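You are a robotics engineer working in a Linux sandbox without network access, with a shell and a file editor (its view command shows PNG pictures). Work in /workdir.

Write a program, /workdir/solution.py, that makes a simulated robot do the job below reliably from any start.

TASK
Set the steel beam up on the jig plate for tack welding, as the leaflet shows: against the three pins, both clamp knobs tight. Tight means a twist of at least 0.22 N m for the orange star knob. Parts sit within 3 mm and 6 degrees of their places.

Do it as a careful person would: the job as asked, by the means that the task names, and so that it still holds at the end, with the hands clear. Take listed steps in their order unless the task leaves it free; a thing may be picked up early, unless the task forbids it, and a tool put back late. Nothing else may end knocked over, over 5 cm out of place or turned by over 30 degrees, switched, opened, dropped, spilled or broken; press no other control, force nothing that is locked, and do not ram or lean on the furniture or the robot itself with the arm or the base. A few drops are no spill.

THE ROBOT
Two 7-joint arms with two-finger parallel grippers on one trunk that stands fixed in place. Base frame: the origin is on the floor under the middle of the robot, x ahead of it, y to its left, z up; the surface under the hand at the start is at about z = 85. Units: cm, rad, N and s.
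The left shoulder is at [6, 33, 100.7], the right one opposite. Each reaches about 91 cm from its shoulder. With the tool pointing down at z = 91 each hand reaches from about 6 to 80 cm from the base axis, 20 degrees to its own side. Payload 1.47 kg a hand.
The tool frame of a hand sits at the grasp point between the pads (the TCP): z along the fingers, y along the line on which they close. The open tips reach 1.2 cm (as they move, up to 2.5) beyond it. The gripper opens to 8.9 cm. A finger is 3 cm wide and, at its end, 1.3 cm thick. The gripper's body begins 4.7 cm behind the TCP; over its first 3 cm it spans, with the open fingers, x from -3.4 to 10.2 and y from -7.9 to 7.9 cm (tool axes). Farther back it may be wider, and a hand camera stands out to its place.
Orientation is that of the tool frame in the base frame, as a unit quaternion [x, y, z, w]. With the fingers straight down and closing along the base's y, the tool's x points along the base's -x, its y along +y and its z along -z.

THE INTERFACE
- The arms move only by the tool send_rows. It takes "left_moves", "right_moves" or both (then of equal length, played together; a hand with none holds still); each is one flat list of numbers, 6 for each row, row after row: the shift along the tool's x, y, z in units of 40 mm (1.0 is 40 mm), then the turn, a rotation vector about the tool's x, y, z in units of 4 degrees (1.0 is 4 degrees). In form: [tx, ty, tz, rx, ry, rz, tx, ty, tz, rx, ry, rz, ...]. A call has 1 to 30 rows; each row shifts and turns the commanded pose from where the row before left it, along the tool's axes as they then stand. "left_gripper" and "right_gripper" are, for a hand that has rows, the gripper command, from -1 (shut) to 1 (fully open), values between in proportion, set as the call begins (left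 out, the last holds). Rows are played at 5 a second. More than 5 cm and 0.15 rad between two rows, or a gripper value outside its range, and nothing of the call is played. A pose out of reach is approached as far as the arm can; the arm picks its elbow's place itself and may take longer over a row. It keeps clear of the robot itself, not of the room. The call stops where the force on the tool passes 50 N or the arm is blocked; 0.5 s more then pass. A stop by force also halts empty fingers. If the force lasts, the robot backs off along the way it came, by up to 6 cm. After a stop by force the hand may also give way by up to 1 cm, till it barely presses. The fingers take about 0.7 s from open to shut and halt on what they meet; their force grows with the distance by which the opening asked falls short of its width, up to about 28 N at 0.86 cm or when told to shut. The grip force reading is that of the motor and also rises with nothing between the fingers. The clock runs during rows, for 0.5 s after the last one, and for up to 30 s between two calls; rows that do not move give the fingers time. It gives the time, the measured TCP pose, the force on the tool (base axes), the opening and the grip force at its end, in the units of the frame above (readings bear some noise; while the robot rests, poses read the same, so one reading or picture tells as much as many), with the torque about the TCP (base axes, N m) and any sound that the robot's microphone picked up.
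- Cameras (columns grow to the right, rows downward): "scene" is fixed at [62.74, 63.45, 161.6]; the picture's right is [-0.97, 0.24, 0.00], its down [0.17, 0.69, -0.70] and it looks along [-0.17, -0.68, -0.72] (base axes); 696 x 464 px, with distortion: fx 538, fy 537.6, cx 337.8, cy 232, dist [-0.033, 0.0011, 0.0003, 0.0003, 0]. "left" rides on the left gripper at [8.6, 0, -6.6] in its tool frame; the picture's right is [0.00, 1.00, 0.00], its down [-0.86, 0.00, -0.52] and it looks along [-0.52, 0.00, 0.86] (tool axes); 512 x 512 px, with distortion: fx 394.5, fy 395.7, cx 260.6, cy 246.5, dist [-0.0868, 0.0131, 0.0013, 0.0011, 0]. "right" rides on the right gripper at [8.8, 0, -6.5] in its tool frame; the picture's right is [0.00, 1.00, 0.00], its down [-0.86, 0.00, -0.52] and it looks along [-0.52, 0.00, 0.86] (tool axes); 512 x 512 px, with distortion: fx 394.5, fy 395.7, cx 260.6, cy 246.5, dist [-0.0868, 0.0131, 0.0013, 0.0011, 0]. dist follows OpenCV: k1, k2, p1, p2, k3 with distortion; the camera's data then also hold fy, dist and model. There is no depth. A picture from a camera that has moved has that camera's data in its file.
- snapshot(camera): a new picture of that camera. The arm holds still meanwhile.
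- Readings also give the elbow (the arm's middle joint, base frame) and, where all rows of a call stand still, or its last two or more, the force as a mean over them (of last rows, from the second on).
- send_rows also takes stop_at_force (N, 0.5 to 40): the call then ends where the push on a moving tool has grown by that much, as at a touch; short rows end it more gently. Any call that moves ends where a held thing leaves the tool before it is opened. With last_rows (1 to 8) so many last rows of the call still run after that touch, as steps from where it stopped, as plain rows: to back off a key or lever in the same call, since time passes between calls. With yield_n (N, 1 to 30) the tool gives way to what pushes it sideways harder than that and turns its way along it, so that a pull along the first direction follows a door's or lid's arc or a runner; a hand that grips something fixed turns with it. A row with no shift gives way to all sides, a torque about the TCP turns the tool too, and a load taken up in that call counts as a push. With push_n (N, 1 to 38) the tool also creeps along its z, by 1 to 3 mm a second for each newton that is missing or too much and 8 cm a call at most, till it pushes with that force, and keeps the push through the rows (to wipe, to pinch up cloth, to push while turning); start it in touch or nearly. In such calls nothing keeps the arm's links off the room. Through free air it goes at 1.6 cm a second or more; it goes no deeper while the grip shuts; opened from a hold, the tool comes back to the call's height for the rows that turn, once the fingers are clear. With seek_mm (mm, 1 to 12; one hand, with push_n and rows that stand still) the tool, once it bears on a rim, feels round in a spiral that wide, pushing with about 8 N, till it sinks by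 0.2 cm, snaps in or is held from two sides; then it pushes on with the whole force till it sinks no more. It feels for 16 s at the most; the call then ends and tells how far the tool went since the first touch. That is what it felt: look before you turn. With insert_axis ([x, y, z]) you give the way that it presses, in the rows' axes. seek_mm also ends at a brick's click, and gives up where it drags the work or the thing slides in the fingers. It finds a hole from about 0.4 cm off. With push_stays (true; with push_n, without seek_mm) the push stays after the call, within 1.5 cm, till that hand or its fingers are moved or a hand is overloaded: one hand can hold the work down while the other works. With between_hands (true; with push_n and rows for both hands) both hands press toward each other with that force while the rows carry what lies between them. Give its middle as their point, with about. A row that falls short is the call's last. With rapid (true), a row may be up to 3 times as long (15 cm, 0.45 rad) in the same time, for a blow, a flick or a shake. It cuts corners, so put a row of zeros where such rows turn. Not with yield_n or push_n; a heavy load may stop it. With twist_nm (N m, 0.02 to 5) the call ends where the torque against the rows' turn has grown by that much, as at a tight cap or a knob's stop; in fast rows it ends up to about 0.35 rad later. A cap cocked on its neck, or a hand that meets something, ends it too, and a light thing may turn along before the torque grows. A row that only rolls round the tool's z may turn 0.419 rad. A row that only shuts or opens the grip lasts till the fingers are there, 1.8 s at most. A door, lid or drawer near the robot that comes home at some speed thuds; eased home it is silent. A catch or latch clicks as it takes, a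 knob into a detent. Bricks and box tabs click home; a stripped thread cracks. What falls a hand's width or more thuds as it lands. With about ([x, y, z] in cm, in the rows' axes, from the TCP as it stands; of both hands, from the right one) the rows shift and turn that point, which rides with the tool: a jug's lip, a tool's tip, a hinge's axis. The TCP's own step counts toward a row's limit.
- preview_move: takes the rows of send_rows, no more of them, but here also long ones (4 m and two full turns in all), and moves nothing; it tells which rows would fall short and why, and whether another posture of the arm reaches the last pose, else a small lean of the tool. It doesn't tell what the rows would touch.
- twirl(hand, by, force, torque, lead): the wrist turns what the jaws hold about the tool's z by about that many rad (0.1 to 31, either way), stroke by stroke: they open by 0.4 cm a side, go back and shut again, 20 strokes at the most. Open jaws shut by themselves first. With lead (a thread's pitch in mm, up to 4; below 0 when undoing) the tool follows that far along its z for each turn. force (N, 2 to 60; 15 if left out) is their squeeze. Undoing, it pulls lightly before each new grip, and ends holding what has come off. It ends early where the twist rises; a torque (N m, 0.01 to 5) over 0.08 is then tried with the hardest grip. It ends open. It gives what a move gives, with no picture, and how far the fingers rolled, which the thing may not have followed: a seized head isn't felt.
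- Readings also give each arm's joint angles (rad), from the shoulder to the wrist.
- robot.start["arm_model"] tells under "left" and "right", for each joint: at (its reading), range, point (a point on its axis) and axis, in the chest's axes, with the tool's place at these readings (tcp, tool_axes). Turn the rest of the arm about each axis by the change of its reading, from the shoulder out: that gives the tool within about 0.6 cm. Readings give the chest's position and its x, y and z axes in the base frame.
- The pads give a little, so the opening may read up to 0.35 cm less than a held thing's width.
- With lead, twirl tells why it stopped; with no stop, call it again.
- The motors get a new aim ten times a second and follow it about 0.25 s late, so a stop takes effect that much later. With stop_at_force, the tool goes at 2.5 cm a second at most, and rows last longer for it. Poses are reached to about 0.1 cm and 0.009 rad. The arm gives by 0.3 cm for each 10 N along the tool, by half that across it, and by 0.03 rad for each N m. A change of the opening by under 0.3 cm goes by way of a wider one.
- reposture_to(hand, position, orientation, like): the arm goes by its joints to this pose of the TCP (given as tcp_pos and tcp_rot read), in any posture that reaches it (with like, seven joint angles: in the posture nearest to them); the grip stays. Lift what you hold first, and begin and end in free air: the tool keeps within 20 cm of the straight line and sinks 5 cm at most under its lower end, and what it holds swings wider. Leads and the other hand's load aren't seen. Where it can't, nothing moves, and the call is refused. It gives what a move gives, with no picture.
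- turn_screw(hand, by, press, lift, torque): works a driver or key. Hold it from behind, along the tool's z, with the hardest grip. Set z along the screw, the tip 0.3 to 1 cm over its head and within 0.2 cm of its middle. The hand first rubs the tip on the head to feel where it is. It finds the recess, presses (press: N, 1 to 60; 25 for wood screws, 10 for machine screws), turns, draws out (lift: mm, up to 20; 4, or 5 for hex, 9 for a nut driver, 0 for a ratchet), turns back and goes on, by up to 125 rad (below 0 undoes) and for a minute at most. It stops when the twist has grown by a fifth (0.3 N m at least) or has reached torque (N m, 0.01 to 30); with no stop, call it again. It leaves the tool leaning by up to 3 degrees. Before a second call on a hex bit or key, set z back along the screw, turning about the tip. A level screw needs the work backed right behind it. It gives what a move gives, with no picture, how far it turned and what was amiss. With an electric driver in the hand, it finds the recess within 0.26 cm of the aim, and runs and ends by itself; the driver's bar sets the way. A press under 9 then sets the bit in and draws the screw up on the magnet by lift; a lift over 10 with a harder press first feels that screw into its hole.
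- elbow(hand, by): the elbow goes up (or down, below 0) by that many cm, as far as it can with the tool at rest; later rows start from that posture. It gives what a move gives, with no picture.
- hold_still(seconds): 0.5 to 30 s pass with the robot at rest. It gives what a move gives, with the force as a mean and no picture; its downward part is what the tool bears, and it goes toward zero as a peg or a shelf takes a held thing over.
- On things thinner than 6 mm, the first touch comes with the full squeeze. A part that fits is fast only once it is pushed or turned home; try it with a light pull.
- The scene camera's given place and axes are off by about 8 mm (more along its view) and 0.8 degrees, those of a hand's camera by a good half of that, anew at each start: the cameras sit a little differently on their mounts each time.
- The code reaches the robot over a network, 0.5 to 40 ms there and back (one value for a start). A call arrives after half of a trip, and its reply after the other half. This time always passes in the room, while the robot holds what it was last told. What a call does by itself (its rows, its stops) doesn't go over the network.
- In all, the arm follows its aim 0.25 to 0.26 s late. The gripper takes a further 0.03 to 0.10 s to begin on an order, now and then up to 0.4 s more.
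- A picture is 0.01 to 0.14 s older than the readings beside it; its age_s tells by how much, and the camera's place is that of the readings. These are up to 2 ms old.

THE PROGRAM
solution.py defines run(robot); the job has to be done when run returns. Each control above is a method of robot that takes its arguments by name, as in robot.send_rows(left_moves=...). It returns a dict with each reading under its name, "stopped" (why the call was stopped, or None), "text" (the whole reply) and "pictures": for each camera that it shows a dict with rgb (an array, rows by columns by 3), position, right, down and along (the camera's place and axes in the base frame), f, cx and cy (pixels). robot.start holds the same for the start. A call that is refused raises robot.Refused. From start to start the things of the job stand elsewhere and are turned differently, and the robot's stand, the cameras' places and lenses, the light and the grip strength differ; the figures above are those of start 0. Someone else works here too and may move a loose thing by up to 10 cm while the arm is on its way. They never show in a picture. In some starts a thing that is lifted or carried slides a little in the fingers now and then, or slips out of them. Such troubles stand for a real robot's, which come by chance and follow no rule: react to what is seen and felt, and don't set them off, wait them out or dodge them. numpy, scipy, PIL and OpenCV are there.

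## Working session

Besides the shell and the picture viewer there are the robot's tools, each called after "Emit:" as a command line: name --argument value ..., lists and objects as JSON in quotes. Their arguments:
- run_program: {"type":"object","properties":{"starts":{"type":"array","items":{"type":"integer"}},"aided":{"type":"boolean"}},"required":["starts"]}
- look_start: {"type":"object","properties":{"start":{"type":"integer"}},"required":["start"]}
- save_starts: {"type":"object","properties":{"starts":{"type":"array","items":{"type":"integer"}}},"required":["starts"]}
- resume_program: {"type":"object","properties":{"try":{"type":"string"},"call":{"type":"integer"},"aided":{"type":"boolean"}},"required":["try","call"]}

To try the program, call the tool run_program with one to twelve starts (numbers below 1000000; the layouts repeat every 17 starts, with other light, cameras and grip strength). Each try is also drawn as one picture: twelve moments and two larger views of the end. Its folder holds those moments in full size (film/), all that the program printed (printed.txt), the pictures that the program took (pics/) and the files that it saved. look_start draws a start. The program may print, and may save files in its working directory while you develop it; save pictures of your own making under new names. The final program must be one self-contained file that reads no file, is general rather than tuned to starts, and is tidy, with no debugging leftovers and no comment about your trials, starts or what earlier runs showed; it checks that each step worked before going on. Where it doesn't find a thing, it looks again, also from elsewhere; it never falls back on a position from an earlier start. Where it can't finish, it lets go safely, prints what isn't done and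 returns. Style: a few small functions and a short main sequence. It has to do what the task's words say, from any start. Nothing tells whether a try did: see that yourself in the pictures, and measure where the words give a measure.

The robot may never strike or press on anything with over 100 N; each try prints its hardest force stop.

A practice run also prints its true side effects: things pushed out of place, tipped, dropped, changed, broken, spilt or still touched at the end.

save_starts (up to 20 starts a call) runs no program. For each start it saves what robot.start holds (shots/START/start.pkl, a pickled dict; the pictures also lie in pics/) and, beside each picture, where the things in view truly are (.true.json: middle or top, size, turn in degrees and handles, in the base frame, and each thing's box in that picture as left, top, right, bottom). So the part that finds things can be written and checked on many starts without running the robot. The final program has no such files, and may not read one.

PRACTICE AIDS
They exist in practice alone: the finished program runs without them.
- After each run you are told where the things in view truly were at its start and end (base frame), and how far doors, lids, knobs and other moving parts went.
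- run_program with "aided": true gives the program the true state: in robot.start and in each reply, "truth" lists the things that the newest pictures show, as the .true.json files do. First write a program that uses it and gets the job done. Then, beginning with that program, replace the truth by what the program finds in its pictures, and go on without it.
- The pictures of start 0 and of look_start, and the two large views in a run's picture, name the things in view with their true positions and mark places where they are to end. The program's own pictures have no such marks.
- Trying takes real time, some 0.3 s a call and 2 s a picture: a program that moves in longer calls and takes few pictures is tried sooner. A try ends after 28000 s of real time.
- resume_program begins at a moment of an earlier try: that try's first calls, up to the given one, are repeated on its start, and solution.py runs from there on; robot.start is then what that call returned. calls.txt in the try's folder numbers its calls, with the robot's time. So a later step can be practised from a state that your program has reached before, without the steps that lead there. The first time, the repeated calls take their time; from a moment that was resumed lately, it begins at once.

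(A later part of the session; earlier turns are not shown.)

```bash
cd /workdir/dev; cat src/f_*.py src/g_*.py
```

```text
# ---------------------------------------------------------------- how to get a part into the hand

PLAY = 1.2  # how much wider than a part the fingers open


@dataclass
class Handling:
    """How a kind of part is held, laid down and set in."""
    width: float
    yaws: tuple
    pinches: list  # from above, each as a cost, a point between the pads and the fingertips' least height
    pitches: tuple
    others: list  # from any side, each as a width, the axis along which the fingers close and a point
    rests: list  # the tilts in which it lies still
    entries: tuple  # the heights above its seat at which it must be in line
    slack: float = 0.2  # from how far above its seat it sinks in by itself
    short: float = 0.0  # how far above its seat the fingers must let go
    sways: tuple = (0,)  # how far it can lean in its holder


def pinches_along(axis, width, xs=(0,), ys=(0,), zs=(0,)):
    return [(width, axis, point) for point in grid(xs, ys, zs)]


PITCHES = (0, 7, 14, 20, 26, 32, -7, -14, -20)
UPRIGHT = np.eye(4)
HANDLING = {
    PIN: Handling(2.46, (0,), [(0, 0, 0, 1.8, 0.6)], PITCHES,
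                  pinches_along("y", 2.46, zs=[1.5]) + pinches_along("z", 4.4, ys=(-0.5, 0.5), zs=[0.8]),
                  [UPRIGHT, turn(y=90)], entries=(1.4,), slack=0.6),
    POST: Handling(2.3, (0,), [(0, 0, 0, 1.2, 0.3), (1, 0, 0, 1.4, 0.9)], PITCHES,
                   pinches_along("y", 2.3, zs=[1.0]) + pinches_along("z", 4.15, ys=(-0.5, 0.5), zs=[0.68]),
                   [UPRIGHT, turn(y=90)], entries=(1.4,), slack=0.6),
    WIDE: Handling(5.6, (0,), [(abs(x), x, 0, 0.3, 0.06) for x in (0, -1.5, 1.5)], (0,),
                   pinches_along("y", 5.6, (-3, 0, 3), zs=[0.3]) + pinches_along("z", 0.6, (-3, 0, 3), [1.5], [0.3]),
                   [UPRIGHT], entries=(0.3,)),
    WEB: Handling(0.6, (0,), [(abs(x), x, 0, 3.5, 1.8) for x in (0, -1.5, 1.5)], (0, 14, -14),
                  pinches_along("z", 5.45, (-2.85, 2.85), zs=[2.22]) + pinches_along("z", 4.95, zs=[2.47])
                  + pinches_along("y", 0.6, (-3, 0, 3), zs=(1.2, 3.3)),
                  [turn(x=90), turn(x=-90)], entries=(0.5,), sways=(0, 5, -5, 9, -9, 12, -12)),
    GUSSET: Handling(0.6, (90,), [(0, 0, 0, 3.9, 3.3)], PITCHES,
                     pinches_along("y", 5.4, zs=[0.5]) + pinches_along("z", 4.4, zs=[2.2])
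                     + pinches_along("x", 0.6, zs=[3.3]) + pinches_along("x", 0.6, ys=(-1.4, 1.4), zs=[1.2]),
                     [turn(y=90), turn(y=-90)], entries=(4.5, 2.3), short=1.35),
    STRAP: Handling(2.16, (90, -90), [(0, 0, -0.9, 0.5, -0.5), (1, 0, -0.9, 0.5, 0.1), (1.5, 0, 0.6, 0.5, -0.5)], PITCHES,
                    pinches_along("x", 2.16, ys=(-4.8, -0.9), zs=[0.5]) + pinches_along("z", 1.0, ys=(-4.8, -0.9), zs=[0.5]),
                    [turn(x=8.3), turn(x=180), turn(y=90), turn(y=-90)], entries=(1.6,), slack=0.45),
    KNOB: Handling(3.35, (0,), [(0, 0, 0, 2.0, 0.5)], PITCHES,
                   pinches_along("y", 3.35, zs=[1.9]) + pinches_along("x", 3.45, zs=[1.9]),
                   [UPRIGHT, turn(x=53), turn(x=90)], entries=(0.7,)),
    NARROW: Handling(2.78, (0,), [(abs(x), x, 0, 0.3, -0.5) for x in (0, -1.5, 1.5)] + [(1, 0, 0, 0.3, 0.06)], (0, 7, -7),
                     pinches_along("y", 2.78, (-4, 0, 4), zs=[0.3]) + pinches_along("z", 0.6, (-4, 0, 4), zs=[0.3]),
                     [UPRIGHT], entries=(0.5,)),
}


def holds_from_above(handling):
    for (cost, *point, low), yaw, pitch in itertools.product(handling.pinches, handling.yaws, handling.pitches):
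        a = np.radians(pitch)
        depth = (point[2] - low - 1.55 * abs(np.sin(a))) / np.cos(a) - tip_depth(handling.width)
        yield Hold(handling.width, shift(*point) @ turn(z=yaw) @ DOWN @ turn(y=pitch) @ shift(z=depth), cost, True)


def holds_from_any_side(shape):
    closing = {"x": turn(z=90), "y": UPRIGHT, "z": turn(x=90)}
    for (width, axis, point), pitch, side, (cost, past) in itertools.product(
            HANDLING[shape].others, range(0, 360, 15), (0, 180), ((1, 0.9), (1.5, 0.24), (3, -0.12))):
        tool = shift(*point) @ closing[axis] @ turn(y=pitch) @ turn(z=side) @ shift(z=past - tip_depth(width))
        if depth_outside(carry(inv(tool), shape.cloud), open_hand(width).solids).min() > 0.3:
            yield Hold(width, tool, cost + 0.2 * norm(point - shape.centre), shape in (PIN, POST, KNOB) and axis != "z")


@functools.cache
def holds_for(shape):
    """All the distinct ways in which the hand can hold a kind of part."""
    holds, known = [], set()
    for hold in (*holds_from_above(HANDLING[shape]), *holds_from_any_side(shape)):
        if tuple(hold.tool.round(3).flat) not in known:
            known.update(tuple(tool.round(3).flat) for tool in shape.symmetries @ hold.tool)
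            holds.append(hold)
    return holds


@functools.cache
def open_hand(width):
    """The hand, opened for a part of some width, and as far forward as its fingers come when they shut."""
    return Thing(hand_shape(width + PLAY), shift(z=tip_depth(width) - tip_depth(width + PLAY)))


def stances(arm, relief, poses, holds, rise):
    """What it costs an arm to hold a part and to lift it, for each of some poses and each hold."""
    tools = poses[:, None] @ np.array([hold.tool for hold in holds])
    lean, roll = np.degrees(np.arccos(-tools[..., 2, 2].clip(-1, 1))), arm.roll(tools)
    spare = np.minimum(arm.spare_reach(tools), arm.spare_reach(raised(tools, rise)))
    costs = (lean / 20 + 4 * abs(tools[..., 2, 1]) + 0.5 * (2 - spare).clip(0) + (abs(roll - 180) - 130).clip(0) / 30
             + abs(roll - arm.roll(arm.pose)) / 400 + [hold.cost for hold in holds])
    costs[(lean > 65) | (abs(tools[..., 2, 1]) > 0.75) | (spare < 0.4) | (abs(roll - 180) > 169 - lean / 2)] = np.inf
    widths = np.array([hold.width for hold in holds])
    for width in set(widths):
        hand = open_hand(width)
        for points, margin, penalty in ((hand.corners, 0, np.inf), (hand.cloud, 0, np.inf), (hand.cloud, 0.6, 1.5)):
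            tried = (costs < np.inf) & (widths == width)
            costs[tried] += np.where(relief.depths(carry(tools[tried], points), margin).max(1) > 0, penalty, 0)
    return costs


def best_way_round(arm, relief, shape, pose, hold, rise):
    """The pose, turned as the shape's symmetry allows, at which the arm has the hold best; with its cost."""
    costs = stances(arm, relief, pose @ shape.symmetries, [hold], rise)[:, 0]
    return costs.min(), pose @ shape.symmetries[costs.argmin()]


def sixths(costs):
    """From stances 15 degrees apart: by how many sixths of a turn, up to four, the hand can go clockwise from each."""
    free = np.cumprod([np.roll(costs < np.inf, n, 0) for n in range(17)], 0).sum(0)
    return (free - 1).clip(0) // 4


def seat_stances(arm, relief, shape, seat, holds):
    """The ways round in which a part can go on its seat, and what it costs to set it in so with each hold."""
    handling = HANDLING[shape]
    poses = seat @ (PIN if shape is KNOB else shape).symmetries
    costs = stances(arm, relief, raised(poses, handling.short), holds, handling.entries[0] + 0.4 - handling.short)
    if shape is KNOB:
        costs += np.array([np.inf, 2, 1, 0.5, 0])[sixths(costs)]
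    return poses, costs


def free_spots(bench, relief, shape, rests, count):
    """Poses in which a part can lie on the board with room round it.

    A long part may lie on the rails; a short one keeps off the holders' holes and the board's rim.
    """
    board, spots, long = bench.board.pose, [], shape.radius > 8
    holes = Relief(Thing(s, board @ holder) for s in (PIN, POST, WEB, GUSSET) for holder in HOLDERS[s] if shape.radius < 4)
    low, high = ((-17, -15.5), (17, 15.5)) if long else ((-15, -10), (15, 13.5))
    for _ in range(200 * count):
        pose = shift(*bench.dice.uniform(-14, 14, 2)) @ turn(z=15 * bench.dice.integers(24)) @ rests[len(spots) % len(rests)]
        corners = carry(pose, shape.corners)
        if ((corners[:, :2] > low) & (corners[:, :2] < high)).all():
            pose = board @ raised(pose, -corners[:, 2].min())
            cloud = carry(pose, np.vstack([shape.cloud, (shape.cloud + shape.centre) / 2]))
            if max(relief.depths(cloud, 0.8).max(), holes.depths(cloud).max()) < (0.95 if long else 0.05):
                spots.append(raised(pose, relief.depths(cloud).max()))
        if len(spots) == count:
            break
    return spots


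@dataclass
class Handover:
    """The left hand's hold, and the poses of the part at which it can take it from the right, the best first."""
    hold: Hold
    poses: np.ndarray


@functools.cache
def poses_in_the_air():
    poses = np.tile(np.eye(4), (4000, 1, 1))
    poses[:, :3, :3] = Rotation.random(len(poses), 0).as_matrix()
    return poses


def meetings(bench, shape, holds):
    """Poses of a part over the board at which the two hands can have these holds on it, with the least cost."""
    poses = shift(*carry(bench.board.pose, (-2, -4, 19))) @ poses_in_the_air() @ shift(*-shape.centre)
    costs = 0
    for arm, hold in zip(bench.arms, holds):
        tools = poses @ hold.tool
        awry = np.degrees(np.arccos(tools[:, :3, 2] @ unit(np.array([0.3, -0.6 * arm.outward, -0.75]))))
        swing = abs(arm.roll(tools) - 180)
        costs = costs + (awry / 40) ** 2 + (swing / 120) ** 2 + 100 * ((awry > 65) | (swing > 130) | (arm.spare_reach(tools) < 2))
    order = np.argsort(costs)[:6]
    return costs[order[0]], poses[order]


def best_handover(bench, shape, giving, takings):
    """The cheapest handover from a hold of the right hand to one of some holds of the left, with its cost."""
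    best, giver = (np.inf, None), open_hand(giving.width)
    for (cost, hold), symmetry in itertools.product(takings, shape.symmetries):
        taking, taker = Hold(hold.width, symmetry @ hold.tool), open_hand(hold.width)
        if cost < best[0] and angle(taking.tool[:3, 2], giving.tool[:3, 2]) > 60:
            room = gap(Thing(giver.shape, giving.tool @ giver.pose), Thing(taker.shape, taking.tool @ taker.pose))
            if room > 0.4:
                effort, poses = meetings(bench, shape, (taking, giving))
                if effort < 100:
                    best = min(best, (cost + effort + 2 * max(0, 1.2 - room), Handover(taking, poses)), key=lambda b: b[0])
    return best


def straddle(part, relief, tool, band):
    """Centres the hand across the top band of a part and lowers it as far as it can go.

    Gives the pose, the width between the pads and how deep the part is between them.
    """
    local = carry(inv(tool), part.cloud)
    local = local[abs(local[:, 0]) < 1.5]
    across = local[local[:, 2] < local[:, 2].min() + band, 1]
    width = round(float(np.clip(np.ptp(across), 0.6, 7.6)), 1)
    tool = tool @ shift(y=(across.min() + across.max()) / 2)
    tool = raised(tool, relief.depths(carry(tool, open_hand(width).cloud), 0.2).max() + 0.08)
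    x, y, z = carry(inv(tool), part.cloud).T
    return tool, width, (tip_depth(width) - z[(abs(x) < 1.5) & (abs(y) < (width + PLAY) / 2)]).max(initial=0)


def rough_hold(bench, part):
    """The arm and the pinch from above that get the most of an awkwardly lying part between the pads."""
    relief, options = bench.relief(), []
    points = np.vstack([part.centre, part.cloud[::len(part.cloud) // 10]])
    for arm, point in itertools.product(bench.arms, points):
        above = arm.within_reach(arm.join(np.r_[point + 4 * UP, 0, 0, 180]))
        for spin, band in grid(range(-150, 151, 15), (9, 1.5)):
            tool, width, depth = straddle(part, relief, moved(above, -4 * UP) @ turn(z=spin), band)
            if depth > 0.3 and arm.spare_reach(tool) > 0.4:
                cost = (0.1 * width - min(depth, 2) + 0.15 * norm(point - part.centre) + angle(tool[:3, 2], -UP) / 20
                        + 0.3 * bench.failures * bench.dice.random())
                options.append((cost, arm, Hold(width, inv(part.pose) @ tool, rough=True)))
    if not options:
        raise Trouble(f"there is no way to get hold of the {part.shape.name}")
    note('rough', [(c, a.side, h.width, a.split(part.pose @ h.tool)) for c, a, h in [min(options, key=lambda option: option[0])]])  #dbg
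    return min(options, key=lambda option: option[0])[1:]


def plan_move(bench, part, seat):
    """The first move on the cheapest way to a hold of the left hand in which a part can be set on its seat.

    Gives the arm, its hold, the part's pose as it is taken, and what follows: nothing, a handover, or a spot to lay it on.
    """
    shape, handling, holds, relief = part.shape, HANDLING[part.shape], holds_for(part.shape), bench.relief(part)
    doubt = bench.failures * bench.dice.random((2, len(holds)))

    def table(poses, rise):
        return doubt + [[stances(arm, relief, p @ shape.symmetries, holds, rise).min(0) for arm in bench.arms] for p in poses]

    sways = handling.sways if part.pose[2, 2] > 0.999 else (0,)
    starts = [part.pose @ about((0, 0, 0.2), turn(x=sway)) for sway in sways]
    now = table(starts, 1.7) + np.abs(sways)[:, None, None] / 6
    onward, then = np.full(doubt.shape, np.inf), np.full(doubt.shape, None)
    onward[0] = np.where([hold.final for hold in holds], seat_stances(bench.left, relief, shape, seat, holds)[1].min(0), np.inf)
    if (now + onward).min() == np.inf and now.min() < np.inf:
        spots = free_spots(bench, relief, shape, handling.rests, 48)
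        there = table(spots, 1) if spots else now[:1] + np.inf
        if shape.folds in (1, 2):
            takings = sorted(((c + 6, h) for c, h in zip(onward[0], holds) if c < np.inf), key=lambda t: t[0])[:10]
            for i in np.flatnonzero(np.minimum(now.min(0), there.min(0))[1] < 7):
                onward[1, i], then[1, i] = best_handover(bench, shape, holds[i], takings)
        for _ in range(3):
            via = there + (there + onward).min((1, 2), keepdims=True) + 3
            for i, j in np.argwhere(via.min(0) < onward):
                onward[i, j], then[i, j] = via[:, i, j].min(), spots[via[:, i, j].argmin()]
    if (now + onward).min() == np.inf:
        return *rough_hold(bench, part), part.pose, None
    start, i, j = np.unravel_index((now + onward).argmin(), now.shape)
    taken = best_way_round(bench.arms[i], relief, shape, starts[start], holds[j], 1.7)[1]
    note('plan', shape.name, bench.arms[i].side, (now + onward).min(), 'width', holds[j].width, 'final' * holds[j].final, bench.arms[i].split(taken @ holds[j].tool), type(then[i, j]).__name__)  #dbg
    return bench.arms[i], holds[j], taken, then[i, j]
# ---------------------------------------------------------------- taking, passing on and laying down

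IN_HAND = np.array([0.3, 0.03, 0.3, 0.003, 0.05, 0.005])


def clear_of(part, tool, width, height):
    """The pose, drawn upward along the pads till the fingertips are that high above a part."""
    way = unit(UP - tool[2, 1] * tool[:3, 1])
    tips = carry(tool, open_hand(width).corners)[:, 2].min()
    return moved(tool, way * (part.corners[:, 2].max() + height - tips) / way[2])


def close_on(arm, part, hold, tool):
    """Moves the open fingers over a part and shuts them."""
    touched = arm.go(tool, 0.6, stop_at_force=8)
    if touched and norm((arm.pose - tool)[:3, 3]) > 0.4 and not hold.rough:
        raise Trouble(f"the fingers met something beside the {part.shape.name}")
    for _ in range(2):
        if norm(arm.force) < 4 and not touched and norm((arm.pose - tool)[:3, 3]) > 0.12:
            arm.play([tool])
    if touched:
        arm.slide(0.15 * UP)
    off = inv(tool) @ arm.pose
    arm.set_opening(0)
    note('gripped', off[:3, 3], arm.opening, arm.force, bool(touched))  #dbg
    if arm.opening < 0.25 or (abs(arm.opening - hold.width) > 0.4 and not hold.rough):
        raise Trouble(f"the fingers did not close on the {part.shape.name}")
    width = round(min(arm.opening, 7.6), 1) if hold.rough else hold.width
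    arm.load, arm.hold = part, Hold(width, hold.tool @ shift(off[0, 3], 0, off[2, 3]), rough=hold.rough)


def grasp(bench, arm, part, hold, taken):
    """Grips a part; the left hand takes a last look at it first."""
    tool = inv(part.pose) @ taken @ hold.tool
    bench.travel(arm, clear_of(part, part.pose @ tool, hold.width, 3), hold.width + PLAY)
    if arm is bench.left:
        view, before = arm.look(), part.centre
        found = follow(bench, [part], [view], RESTING * 0.1, 0) or follow(bench, [part], [view], RESTING, 20)
        note('take', part.shape.name, part.centre - before, bench.score([part], [view]))  #dbg
        show(view, bench.things)  #dbg
        if not found:
            raise Trouble(f"the {part.shape.name} is not where it was")
        if norm(part.centre - before) > 0.2:
            arm.go(clear_of(part, part.pose @ tool, hold.width, 1.5), 2)
    close_on(arm, part, hold, part.pose @ tool)


def take(bench, arm, part, hold, taken):
    """Grips a part and draws it out of its holder, or up from where it lies."""
    grasp(bench, arm, part, hold, taken)
    if arm.slide(2 * (taken[:3, 2] if taken[2, 2] > 0.95 else UP), 0.5, stop_at_force=25):
        raise Trouble(f"the {part.shape.name} does not come free")


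def let_go(arm):
    """Opens the fingers and lifts them off the part."""
    part, arm.load = arm.load, None
    arm.set_opening(arm.hold.width + PLAY)
    arm.go(clear_of(part, arm.pose, arm.hold.width, 1.5), 1.5)


def slides(view, part, pads, others):
    """The likeliest poses to which a part may have slid and swung between the pads."""
    offsets, found = grid(np.arange(-1.2, 1.3, 0.1), [0], np.arange(-1, 1.9, 0.1)) @ pads[:3, :3].T, []
    for pitch in range(-48, 49, 4):
        swung = Thing(part.shape, pads @ turn(y=pitch) @ inv(pads) @ part.pose)
        points, _, normals = view.trace(swung, others)
        if len(points) > 8:
            scores = view.edge_score(view.project(carry(swung.pose, points) + offsets[:, None]), normals)
            found.append((scores.max(), moved(swung.pose, offsets[scores.argmax()])))
    return [pose for _, pose in sorted(found, key=lambda f: -f[0])[:10]]


def check_load(bench, arm, view):
    """Measures how the part sits in the fingers; tells whether it has slid far."""
    part, pads = arm.load, arm.pose @ shift(z=1.5)
    others = [t for t in bench.things if t is not part]

    def fitted(pose, handicap):
        seen = Thing(part.shape, pose)
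        align([seen], [view], others, IN_HAND, frame=pads, capture=0 if handicap else 6)
        return agreement([seen], [view], others) - handicap, seen

    fits = [fitted(part.pose, 0)]
    if fits[0][0] < 0.55:
        fits += [fitted(pose, 0.1) for pose in slides(view, part, pads, others)]
    score, seen = max(fits, key=lambda f: f[0])
    change = norm(view.project(seen.corners) - view.project(part.corners), axis=1)[view.shows(part.corners)].mean()
    note('load', (inv(arm.pose) @ (seen.pose - part.pose))[:3, 3], np.degrees(rotvec(inv(arm.pose) @ seen.pose @ arm.hold.tool)), 'px', change, bench.score([part], [view]), score)  #dbg
    show(view, bench.things)  #dbg
    if change < 4 or score < 0.35:
        return False
    far = norm(seen.corners - part.corners, axis=1).max() > 0.7
    part.pose, arm.hold = seen.pose, Hold(arm.hold.width, inv(seen.pose) @ arm.pose)
    return far


def lower(arm, pose, beyond=0.5):
    """Lowers the load till it bears on something; tells how far above a pose that is."""
    stopped = arm.slide((pose[2, 3] - arm.load.pose[2, 3] - beyond) * UP, 0.2, stop_at_force=7)
    note('lower', arm.load.pose[:3, 3] - pose[:3, 3], arm.force, bool(stopped))  #dbg
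    return arm.load.pose[2, 3] - pose[2, 3]


def lay_down(bench, arm, spot):
    """Lays the load on a spot, gently."""
    part = arm.load
    spot = best_way_round(arm, bench.relief(part), part.shape, spot, arm.hold, 1)[1]
    note('lay down', carry(inv(bench.board.pose), spot[:3, 3]), arm.split(spot @ arm.hold.tool))  #dbg
    bench.travel(arm, raised(spot, arm.hold.room + 0.8) @ arm.hold.tool)
    if arm is bench.left and not arm.hold.rough:
        check_load(bench, arm, arm.look())
    if not arm.go(raised(spot, 1) @ arm.hold.tool, 0.5, stop_at_force=7):
        lower(arm, spot, 4)
    let_go(arm)
    part.pose = shift(*(part.pose - spot)[:2, 3]) @ spot


def put_away(bench, arm):
    """Lays the load anywhere on the board, as flat as the hold allows."""
    shape, relief, as_it_is = arm.load.shape, bench.relief(arm.load), [shift(*-arm.load.pose[:3, 3]) @ arm.load.pose]
    for rests, lift in ((HANDLING[shape].rests, 0), (as_it_is, 0.2), (as_it_is, 2))[arm.hold.rough:]:
        spots = [raised(spot, lift) for spot in free_spots(bench, relief, shape, rests, 30)]
        costs = [best_way_round(arm, relief, shape, spot, arm.hold, 1)[0] for spot in spots]
        if min(costs, default=np.inf) < np.inf:
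            return lay_down(bench, arm, spots[np.argmin(costs)])
    arm.slide(-15 * UP, 0.5, stop_at_force=7)
    return let_go(arm)


def hand_over(bench, handover):
    """The right hand holds its load out over the board, and the left takes it."""
    left, right = bench.arms
    part, hold = right.load, handover.hold
    bench.travel(right, handover.poses[0] @ right.hold.tool)
    note('handover', right.split(right.pose), left.split(part.pose @ hold.tool))  #dbg
    bench.travel(left, part.pose @ hold.tool @ shift(z=-9), hold.width + PLAY)
    show(left.look(), bench.things)  #dbg
    left.go(part.pose @ hold.tool @ shift(z=-5), 2)
    close_on(left, part, hold, part.pose @ hold.tool)
    right.load = None
    right.set_opening(right.hold.width + PLAY)
    right.go(right.pose @ shift(z=-12), 2)
    bench.park(right)


def fetch(bench, part, seat):
    """Gets a part into the left hand, held so that it can be set on its seat."""
    for _ in range(6):
        arm, hold, taken, then = plan_move(bench, part, seat)
        if arm is bench.right:
            bench.park(bench.left)
        take(bench, arm, part, hold, taken)
        if hold.rough:
            put_away(bench, arm)
        elif then is None:
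            return
        elif isinstance(then, Handover):
            return hand_over(bench, then)
        else:
            lay_down(bench, arm, then)
        if arm is bench.right:
            bench.park(arm)
        if not examine(bench, part):
            break
    raise Trouble(f"the {part.shape.name} does not lie as it should")
```

```bash
cd /workdir/dev; cat src/h_*.py src/i_*.py devtail.py build.py
```

```text
# ---------------------------------------------------------------- drawing the plate within reach

def needed_tools():
    """For each step with little choice of holds, the tool poses in the plate's frame of which one must be in reach."""
    return [np.concatenate([raised(step.place, HANDLING[step.shape].entries[0] + 0.4) @ step.shape.symmetries @ hold.tool
                            for hold in holds_from_above(HANDLING[step.shape]) if angle(hold.tool[:3, 2], -UP) < 27])
            for step in STEPS if step.shape not in (PIN, POST, KNOB)]


NEEDED = [tools[tools[:, 2, 2] < 0] for tools in needed_tools()]


def shortfall(arm, plates, wanted):
    """For poses of the plate, by how much the tool poses that the job needs lack some spare reach, in all."""
    return sum((wanted - arm.spare_reach(plates[..., None, :, :] @ tools).max(-1)).clip(0) for tools in NEEDED)


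def pulled(plate, stud, pull):
    """Where the plate gets to when a stud is pulled along; friction spread over its face resists its turning."""
    for _ in range(3):
        at = carry(plate, (*stud, 0))
        lever = at - plate[:3, 3]
        spin = np.cross(lever, pull / 3)[2] / (10 ** 2 + lever @ lever)
        plate = moved(about(at, twist([0, 0, 0, 0, 0, spin])) @ plate, pull / 3)
    return plate


def plate_margins(bench, plates):
    """How much room the plate has beyond the needed toward the board, the other things near it and the bench's edge."""
    rim = carry(shift(z=-0.5), edge_points([rectangle((-12.5, 12.5), (-10, 10), 0)], 1.5)[0])
    points = carry(plates, rim).reshape(-1, 3)
    top, leaflet = bench.scenery
    near = [t for t in (bench.board, leaflet, *bench.loose()) if t.corners[:, 2].min() < plates[0, 2, 3] - 1.6]
    margins = [depth_outside(points, t.solids).reshape(len(plates), -1).min(1) - 1.2 for t in near]
    inside = carry(inv(top.pose), plates[:, :3, 3])[:, 1] - top.shape.corners[:, 1].min()
    return np.array(margins + [inside - 7.5])


def plan_pull(bench):
    """The first of the few pulls on the studs that best bring the work within the left arm's reach."""
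    arm, allowed = bench.left, plate_margins(bench, bench.plate.pose[None]).clip(max=0)

    def drawbacks(plates):
        margins = plate_margins(bench, plates)
        return 4 * shortfall(arm, plates, 1.2) + 0.4 * (2.4 - margins[0]).clip(0) + 100 * (margins < allowed).any(0)

    pulls = [(stud, length * way) for stud in STUDS for length in (1.5, 3, 5) for way in circle(1, 0, sides=18)]
    front, best = [(0.0, bench.plate.pose, None)], (drawbacks(bench.plate.pose[None])[0], None)
    for _ in range(4):
        tries = [(cost + 0.5 + 0.15 * norm(pull), pulled(plate, stud, pull), first or (stud, pull))
                 for cost, plate, first in front for stud, pull in pulls
                 if max(norm((carry(plate, (*stud, 0)) + s * pull - arm.shoulder)[:2]) for s in (0, 1)) < 80]
        if not tries:
            break
        plates = np.array([t[1] for t in tries])
        costs = np.array([t[0] for t in tries]) + drawbacks(plates)
        order = np.argsort(costs)
        _, distinct = np.unique(plates[order][:, :2, [0, 3]].dot(np.diag([12, 1])).round(), axis=0, return_index=True)
        front = [tries[i] for i in order[np.sort(distinct)[:14]] if costs[i] < 100]
        if costs[order[0]] < best[0]:
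            best = (costs[order[0]], tries[order[0]][2])
    return best[1]


def behind_stud(arm, foot, pull):
    """The pose of the shut hand just behind a stud, with a finger's back toward it."""
    way, hand = unit(pull), hand_shape(0.0).cloud
    tools = [shift(*foot - 2.3 * way + 3.5 * UP) @ turn(z=np.degrees(np.arctan2(way[1], way[0])) + side) @ DOWN
             for side in (90, -90)]
    tool = min(tools, key=lambda t: abs(arm.roll(t) - 180) + 0.2 * abs(arm.roll(t) - arm.roll(arm.pose)))
    for offset in (3 * UP - way, pull + way):
        tool = moved(arm.within_reach(moved(tool, offset), foot + offset + 2.5 * UP), -offset)
    tool = raised(tool, foot[2] + 0.9 - carry(tool, hand)[:, 2].min())
    low = carry(tool, hand) - foot
    return moved(tool, -way * ((low[low[:, 2] < STUD_TOP + 0.5] @ way).max() + 1.05))


def pull_stud(bench, stud, pull):
    """Pushes a stud along with the shut fingers, making up for what the arm gives."""
    arm, way = bench.left, unit(pull)
    tool = behind_stud(arm, carry(bench.plate.pose, (*stud, 0)), pull)
    bench.travel(arm, raised(tool, 4.5), 0)
    if not arm.go(tool, 0.6, stop_at_force=8):
        start, sent = arm.pose, 0
        for _ in range(3):
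            left_to_go = pull + 0.6 * way - (arm.pose - start)[:3, 3]
            if norm(left_to_go) < 0.4 or arm.slide(left_to_go, 0.5):
                break
            sent += left_to_go
        arm.slide((arm.pose - start)[:3, 3] - sent - 0.8 * way if norm(arm.force) > 15 else -0.8 * way, 0.6)
        note('pushed', arm.force, (arm.pose - start)[:3, 3])  #dbg
    arm.go(raised(arm.pose, 5), 2)


# ---------------------------------------------------------------- setting the parts in

OFF_THE_PINS = np.array([0.4, -0.4, 0])
LEAD = 0.125  # of the studs' thread, per turn
SNUG, TIGHT = 0.12, 0.36  # N m


def follow_jig(bench, view):
    """Corrects the places of the plate and of the beam on it from a new view."""
    if not follow(bench, [bench.plate] + bench.fitted(PIN, POST, STRAP, KNOB), [view], RESTING * 0.1, 0):
        raise Trouble("the jig plate is not where it was")
    beam = bench.fitted(WIDE, *ON_BEAM)
    if beam and not follow(bench, beam, [view], RESTING * 0.1, 0):
        follow(bench, beam, [view], RESTING, 40)


def line_up(arm, pose):
    """Comes down on a pose in short steps, each of which takes out what the arm's friction left over."""
    for height in (0.85, 0.55, 0.3, 0.2, 0.15):
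        tool = arm.within_reach(raised(pose, height) @ arm.hold.tool)
        touched = arm.play(arm.way(arm.pose, tool, 0.5) if arm.pose[2, 3] - tool[2, 3] > 1 else [tool], stop_at_force=7)
        if touched or (height < 0.6 and norm((arm.load.pose - pose)[:2, 3]) < 0.06):
            break
    note('lined up', arm.load.pose[:3, 3] - pose[:3, 3], np.degrees(rotvec(arm.load.pose @ inv(pose))), bool(touched))  #dbg
    return not touched


def bring(bench, step):
    """Carries the load over its seat and lines it up just short of going in; gives the seat, turned as the load is."""
    arm, entries = bench.left, HANDLING[step.shape].entries
    for _ in range(3):
        poses, costs = seat_stances(arm, bench.relief(arm.load), step.shape, bench.seat(step), [arm.hold])
        if costs.min() == np.inf:
            raise Trouble(f"the {step.shape.name} cannot be set in as it is held")
        way_round = shift(*OFF_THE_PINS * (step.shape is WIDE)) @ inv(bench.seat(step)) @ poses[costs.argmin()]
        bench.travel(arm, raised(bench.seat(step) @ way_round, entries[0] + 1.3) @ arm.hold.tool)
        view = arm.look()
        follow_jig(bench, view)
        if not check_load(bench, arm, view):
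            break
    seat = bench.seat(step) @ way_round
    all(line_up(arm, raised(seat, entry)) for entry in entries)
    return seat


def push_down(arm, **seek):
    arm.play([arm.pose] * (3 if seek else 8), push_n=10, insert_axis=(-arm.pose[2, :3]).tolist(), **seek)
    note('push', seek, arm.load.pose[:3, 3], arm.force)  #dbg


def goes_in(arm, seat):
    """Lowers the load into its seat, pushing and feeling for the way in if need be.

    Over the beam, which lies loose, it feels by lifting and coming down a little aside.
    """
    handling, on_beam = HANDLING[arm.load.shape], arm.load.shape in ON_BEAM
    goal, start = raised(seat, handling.short + 0.5 * bool(handling.short)), arm.pose
    aside = unit(start[:3, 0] * [1, 1, 0])
    for offset in (0, 0.15, -0.15, 0.3, -0.3, 0.45, -0.45) if on_beam else (0, 0):
        if lower(arm, goal) < handling.slack:
            return True
        if offset:
            arm.slide(0.4 * UP)
            arm.go(moved(start, offset * aside + 0.2 * UP), 0.3, stop_at_force=7)
        elif on_beam:
            push_down(arm)
        else:
            push_down(arm, seek_mm=4)
    return lower(arm, goal) < handling.slack


def insert(bench, step):
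    arm = bench.left
    for _ in range(2):
        if goes_in(arm, bring(bench, step)):
            return
        arm.go(raised(arm.pose, HANDLING[step.shape].entries[0] + 0.5), 0.5, stop_at_force=25)
    raise Trouble(f"the {step.shape.name} does not go in")


def slide_to_pins(bench):
    """Slides the beam, by the held part, against the two side pins and then against the end pin."""
    arm, plate = bench.left, bench.plate.pose
    arm.slide(0.1 * UP)
    for direction in ((0, 1, 0), (-1, 0, 0)):
        way = plate[:3, :3] @ direction
        left_to_go = ((plate @ BEAM)[:3, 3] - arm.load.pose[:3, 3]) @ way
        stopped = arm.slide(way * (max(left_to_go, 0) + 0.5), 0.1, stop_at_force=10)
        note('slide', (inv(plate) @ arm.load.pose)[:3, 3], arm.force, bool(stopped))  #dbg


def beam_is_home(bench):
    return mismatch(WIDE, bench.fitted(WIDE)[0].pose, bench.plate.pose @ BEAM) < 0.2


def push_beam_home(bench):
    """Takes the beam by its web, turns it square and slides it back against the pins."""
    arm, web, hold = bench.left, bench.fitted(WEB)[0], holds_for(WEB)[0]
    grasp(bench, arm, web, hold, best_way_round(arm, bench.relief(web), WEB, web.pose, hold, 0)[1])
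    square = min(bench.plate.pose @ shift(*OFF_THE_PINS) @ BEAM @ WEB.symmetries, key=lambda p: norm(p - web.pose))
    arm.go(raised(square, web.pose[2, 3] - square[2, 3]) @ arm.hold.tool, 0.3, stop_at_force=20)
    slide_to_pins(bench)
    let_go(arm)
    for part in bench.fitted(WIDE, *ON_BEAM):
        part.pose = bench.plate.pose @ part.step.place


def screw(stud, degrees):
    """The motion of a knob that is turned clockwise on a stud."""
    return about(stud, turn(z=-degrees)) @ shift(z=-LEAD * degrees / 360)


def stroke(arm, stud, degrees, per_row, torque):
    """Turns the held knob till the twist has grown by some torque; tells how far it went and whether the twist did."""
    start = arm.pose
    stopped = arm.play([screw(stud, degrees * share) @ start for share in eased(degrees / per_row)], twist_nm=torque)
    note('stroke', (heading(start @ inv(arm.pose)) + 20) % 360 - 20, arm.load.pose[:3, 3] - stud, arm.force, arm.torque, arm.opening, stopped)  #dbg
    return (heading(start @ inv(arm.pose)) + 20) % 360 - 20, bool(stopped)


def tighten(bench, seat):
    """Runs the held knob down its stud, stroke by stroke, till the wrist feels it tight."""
    arm, stud, knob = bench.left, seat[:3, 3], bench.left.load
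    first = shift(*stud[:2], knob.pose[2, 3]) @ turn(z=heading(knob.pose))
    span = 60 * max(1, sixths(stances(arm, bench.relief(knob), first @ PIN.symmetries, [arm.hold], 0))[0, 0])
    turned, snug = 0, False
    while turned < 10 * 360:
        went = 0
        if not snug:
            went, snug = stroke(arm, stud, span, 7.5, SNUG)
        if snug and went < span - 5:
            stroke(arm, stud, span - went, 2.0, TIGHT - abs(arm.torque[2]))
        if abs(arm.torque[2]) > TIGHT - 0.06:
            return
        turned += span
        arm.set_opening(arm.hold.width + PLAY)
        first = raised(first, max(-LEAD * span / 360, stud[2] - first[2, 3]))
        arm.play([first @ turn(z=-span * (1 - share)) @ arm.hold.tool for share in eased(span / 7.5)])
        arm.set_opening(0)
    raise Trouble("the star knob does not get tight")


def set_in(bench, step):
    """Sets the held part into its place, and lets go of it."""
    arm = bench.left
    if step.shape in (WIDE, KNOB):
        lower(arm, bring(bench, step))
    else:
        insert(bench, step)
    if step.shape in (WIDE, WEB):
        slide_to_pins(bench)
    try:
        if step.shape is KNOB:
            tighten(bench, bench.seat(step))
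    finally:
        let_go(arm)


def sits(bench, part, seat, views):
    """Tells whether some views show a part on its seat, and notes its pose if so."""
    guesses = [seat @ turn(z=a) for a in range(0, 60, 5)] if part.shape is KNOB else [seat]
    others = [t for t in bench.things if t is not part]
    seen = max((Thing(part.shape, guess) for guess in guesses), key=lambda guess: agreement([guess], views, others))
    align([seen], views, others, LOOSE * 0.2)
    off, score = inv(seat) @ seen.pose, agreement([seen], views, others)
    note('confirm', part.shape.name, off[:3, 3], np.degrees(rotvec(off)), score)  #dbg
    show(views[0], others + [seen])  #dbg
    if score < 0.42 or norm(off[:3, 3]) > 0.3 or angle(off[:3, 2], UP) > 6:
        return False
    part.pose = seat @ turn(z=heading(off) * (part.shape in (KNOB, STRAP)))
    return True


def confirm(bench, part, step):
    """Checks that a part sits in its place: from where the hand is, and from two sides if that leaves doubt."""
    view = bench.left.look()
    follow_jig(bench, view)
    if not sits(bench, part, bench.seat(step), [view]):
        if not sits(bench, part, bench.seat(step), bench.views_of(part.centre, 17 + part.shape.radius, (110, 250))):
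            raise Trouble(f"the {part.shape.name} does not sit in its place")
    part.step = step


def retighten(bench, knob, step):
    """Grips a knob that stands on its stud, and tightens it."""
    arm, holds = bench.left, list(holds_from_above(HANDLING[KNOB]))
    poses, costs = (table[::4] for table in seat_stances(arm, bench.relief(knob), KNOB, knob.pose, holds))
    i, j = np.unravel_index(costs.argmin(), costs.shape)
    grasp(bench, arm, knob, holds[j], poses[i])
    try:
        tighten(bench, bench.seat(step))
    finally:
        let_go(arm)
    knob.step = step


def fit(bench, step):
    """Does one step of the leaflet."""
    seat = bench.seat(step)
    part = bench.at_work = min((p for p in bench.loose() if p.shape is step.shape), key=lambda p: norm((p.pose - seat)[:3, 3]))
    off = inv(seat) @ part.pose
    if step.shape is KNOB and norm(off[:2, 3]) < 0.3 and off[2, 3] < 1 and angle(off[:3, 2], UP) < 8:
        return retighten(bench, part, step)
    if mismatch(step.shape, seat, part.pose) > 0.3 or bench.failures > 2:
        fetch(bench, part, seat)
        set_in(bench, step)
    return confirm(bench, part, step)


# ---------------------------------------------------------------- the job

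def free_hands(bench):
    """Lays down what the hands hold, and opens them."""
    for arm in bench.arms:
        for _ in range(2):
            with contextlib.suppress(Trouble):
                if arm.load and not arm.load.step and arm.opening > 0.25:
                    put_away(bench, arm)
        arm.load = None
        arm.set_opening(min(arm.opening + PLAY, 8.9))


def recover(bench):
    """Frees the hands, and finds the jig, the board and the part that gave trouble anew."""
    free_hands(bench)
    if bench.at_work in bench.loose():
        bench.parts.remove(bench.at_work)
    bench.park(bench.right)
    relocate_jig(bench)
    relocate_board(bench)


def advance(bench, step):
    """Does what must come before a step, one thing at a time, and then the step."""
    if bench.missing():
        search_bench(bench, (bench.at_work or bench.plate).centre)
    elif shortfall(bench.left, bench.plate.pose, 0.5) and not bench.fitted(POST) and (pull := plan_pull(bench)):
        note('pull', pull, 'expect', pulled(bench.plate.pose, *pull)[:3, 3], heading(pulled(bench.plate.pose, *pull)))  #dbg
        pull_stud(bench, *pull)
        relocate_jig(bench)
    elif bench.fitted(WEB) and not bench.fitted(KNOB) and not beam_is_home(bench):
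        relocate_jig(bench)
        note('beam off', (inv(bench.plate.pose @ BEAM) @ bench.fitted(WIDE)[0].pose)[:3, 3], heading(inv(bench.plate.pose) @ bench.fitted(WIDE)[0].pose))  #dbg
        if bench.fitted(WEB) and not beam_is_home(bench):
            push_beam_home(bench)
            relocate_jig(bench)
    else:
        fit(bench, step)


def work_through(bench):
    """Takes the steps in their order, going back to any that has come undone, and recovers from trouble."""
    tries, failures, troubled = collections.Counter(), collections.Counter(), False
    while bench.to_do():
        step = bench.to_do()[0]
        tries[step], bench.failures = tries[step] + 1, failures[step]
        if tries[step] > 30 or failures[step] > 8:
            raise Trouble(f"the {step.shape.name} could not be set in")
        try:
            recover(bench) if troubled else advance(bench, step)
            troubled = False
        except Trouble as trouble:
            print(f"Trying again: {trouble}.")
            failures[step], troubled = failures[step] + 1, True


def check_work(bench):
    """Takes a last look at the jig from two sides."""
    views = relocate(bench, bench.plate, bench.fitted(*HOLDERS), 27)
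    follow(bench, bench.fitted(WIDE, *ON_BEAM), views, RESTING * 0.3, 8)
    note('final', [bench.score([part], views) for part in bench.parts], mismatch(WIDE, bench.fitted(WIDE)[0].pose, bench.plate.pose @ BEAM))  #dbg
    if mismatch(WIDE, bench.fitted(WIDE)[0].pose, bench.plate.pose @ BEAM) > 0.3:
        raise Trouble("the beam has moved off the pins")


def prepare(bench):
    """Finds everything, starting afresh after trouble."""
    for _ in range(3):
        try:
            return survey(bench)
        except Trouble as trouble:
            print(f"Looking again: {trouble}.")
    raise Trouble("the things for the job were not all found")


def run(robot):
    bench = Bench(robot)
    try:
        prepare(bench)
        work_through(bench)
        check_work(bench)
        print("The beam is set up against the pins and both knobs are tight.")
    except (Trouble, robot.Refused) as trouble:
        print(f"Stopped: {trouble}.", *(f"The {step.shape.name} is not set in." for step in bench.to_do()))
    with contextlib.suppress(Trouble, robot.Refused):
        free_hands(bench)
        bench.park(bench.left)


# ================= development wrapper =================
import pickle, time, traceback, base64, zlib
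np.set_printoptions(precision=2, suppress=True, linewidth=200)
LOG = []
class Spy:
    def __init__(s, robot):
        s._r = robot; s.start = robot.start; s.Refused = robot.Refused; s.calls = 0; s.t = 0
    def __getattr__(s, name):
        f = getattr(s._r, name)
        def g(**k):
            r = f(**k); s.calls += 1; s.t = r.get('time_s', s.t); s.last = r
            side = 'right' if ('right_moves' in k or k.get('hand') == 'right' or k.get('camera') == 'right') else 'left'
            extra = [l for l in r['text'].split('\n') if not l.split(':')[0].startswith(('left_', 'right_', 'time_s', 'chest', 'left joints allow', 'right joints allow'))]
            if name == 'snapshot': LOG.append('      #%d snapshot %s age %s' % (s.calls, k['camera'], r['pictures'][k['camera']].get('age_s')))
            elif name != 'preview_move':
                LOG.append('      #%d t%.1f %s n%d %s p%s F%s T%s w%.2f J%s e%.0f %s' % (s.calls, s.t, name, len(k.get(side + '_moves', [])) // 6, {a: b for a, b in k.items() if 'moves' not in a and a != 'camera'}, r[side + '_tcp_pos'], r[side + '_force'], r[side + '_wrist_torque'], r[side + '_gripper_width'], np.round(r[side + '_joint angles'], 1).tolist(), r[side + '_elbow'][2], '' if name == 'snapshot' else ' | '.join(extra).replace('the force on the tool changed by as much as was asked; the commanded pose now lies on the row\'s line, as far along as the tool got', 'touch')))
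            return r
        return g
SPY = None
def _fmt(x):
    if isinstance(x, (float, np.floating)): return '%.2f' % x
    if isinstance(x, (list, tuple)): return '(' + ' '.join(map(_fmt, x)) + ')'
    return str(x)
def note(*a): LOG.append(' '.join(map(_fmt, a)))
def show(view, things):
    im = cv2.resize(np.clip(view.colour[..., ::-1], 0, 255).astype(np.uint8), None, fx=2, fy=2, interpolation=cv2.INTER_CUBIC)
    for t in things:
        for p in view.trace(t, things)[1]: cv2.circle(im, tuple(np.rint(((p + .5) * 2 - .5) * 16).astype(int)), 14, (0, 0, 255), -1, cv2.LINE_AA, 4)
    cv2.imwrite('o%03d.jpg' % SPY.calls, im)
    pickle.dump(dict(truth=SPY.last.get('truth'), tool=view.tool, mount=view.mount, things=[(t.shape.name, t.pose, bool(t.step)) for t in things]), open('o%03d.pkl' % SPY.calls, 'wb'))
SHAPES = {s.name: s for s in (PLATE, BOARD, *HOLDERS)}
def save_state(bench, step):
    pack = lambda t: t and (t.shape.name, t.pose, t.step and STEPS.index(t.step), t.shape.corners)
    d = dict(step=step, calls=SPY.calls, mounts=[bench.left.mount, bench.right.mount], parts=[pack(t) for t in bench.parts], scenery=[pack(t) for t in bench.scenery], **{k: pack(getattr(bench, k)) for k in ('plate', 'board')})
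    pickle.dump(d, open('state%02d.pkl' % step, 'wb'))
def load_state(bench, d):
    un = lambda t: t and Thing(SHAPES.get(t[0]) or slab_shape(t[0], t[3]), t[1], None if t[2] is None else STEPS[t[2]])
    bench.left.mount[:], bench.right.mount[:] = d['mounts']; bench.parts = [un(t) for t in d['parts']]
    for k in ('plate', 'board'): setattr(bench, k, un(d[k]))
    bench.scenery = [un(t) for t in d['scenery']]
_run, _fit, _survey, _print = run, fit, survey, print
def print(*a):
    note('PRINT', *a); _print(*a)
    if sum(l.startswith('PRINT') for l in LOG) > PATIENCE or a[0].startswith('Looking'): raise SystemExit
def fit(bench, step):
    i = STEPS.index(step)
    note('=== step', i, step.shape.name, 'call', SPY.calls, 't', SPY.t, 'cpu', time.process_time())
    if not bench.failures: save_state(bench, i)
    if i >= STOP: raise SystemExit
    return _fit(bench, step)
def survey(bench):
    if STATE: SPY.calls = STATE['calls']; load_state(bench, STATE)
    else: _survey(bench)
def run(robot):
    global SPY
    SPY = Spy(robot); t0 = time.time()
    if STATE: SPY.start = dict(STATE_START, **robot.start)
    try: _run(SPY)
    except SystemExit: pass
    except Exception: note(traceback.format_exc()); _print(traceback.format_exc()[-400:])
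    note('end t', SPY.t, 'calls', SPY.calls, 'real', time.time() - t0, 'cpu', time.process_time()); _print(LOG[-1])
    open('log.txt', 'w').write('\n'.join(LOG) + '\n')
"""build.py final | build.py dev [stop=N] [resume=runs/NNN_startS:step]"""
import sys,glob,os,pickle,base64,re
os.chdir(os.path.dirname(os.path.abspath(__file__)))
src='\n\n\n'.join(open(f).read().strip('\n') for f in sorted(glob.glob('src/*.py')))+'\n'
opt=dict(a.split('=') for a in sys.argv[2:])
if sys.argv[1]=='final':
    src=''.join(l for l in src.splitlines(True) if not l.rstrip().endswith('#dbg'))
else:
    src+=open('devtail.py').read()+'STOP = %s\nPATIENCE = %s\nSTATE = None\n'%(opt.get('stop',99),opt.get('patience',3))
    if 'resume' in opt:
        run,step=opt['resume'].split(':'); run=glob.glob('../runs/'+run+'*')[0]; raw=open(f'{run}/state{int(step):02d}.pkl','rb').read()
        st=pickle.load(open('../shots/0/start.pkl','rb')); st={k:st[k] for k in ('chest position','arm_model')}
        src+='STATE = pickle.loads(base64.b64decode(%r))\nSTATE_START = %r\n'%(base64.b64encode(raw),st); print(run,'call',pickle.loads(raw)['calls'])
    if 'extra' in opt: src+=open(opt['extra']).read()
compile(src,'solution.py','exec'); open('../solution.py','w').write(src); print(len(src.splitlines()),'lines')
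```

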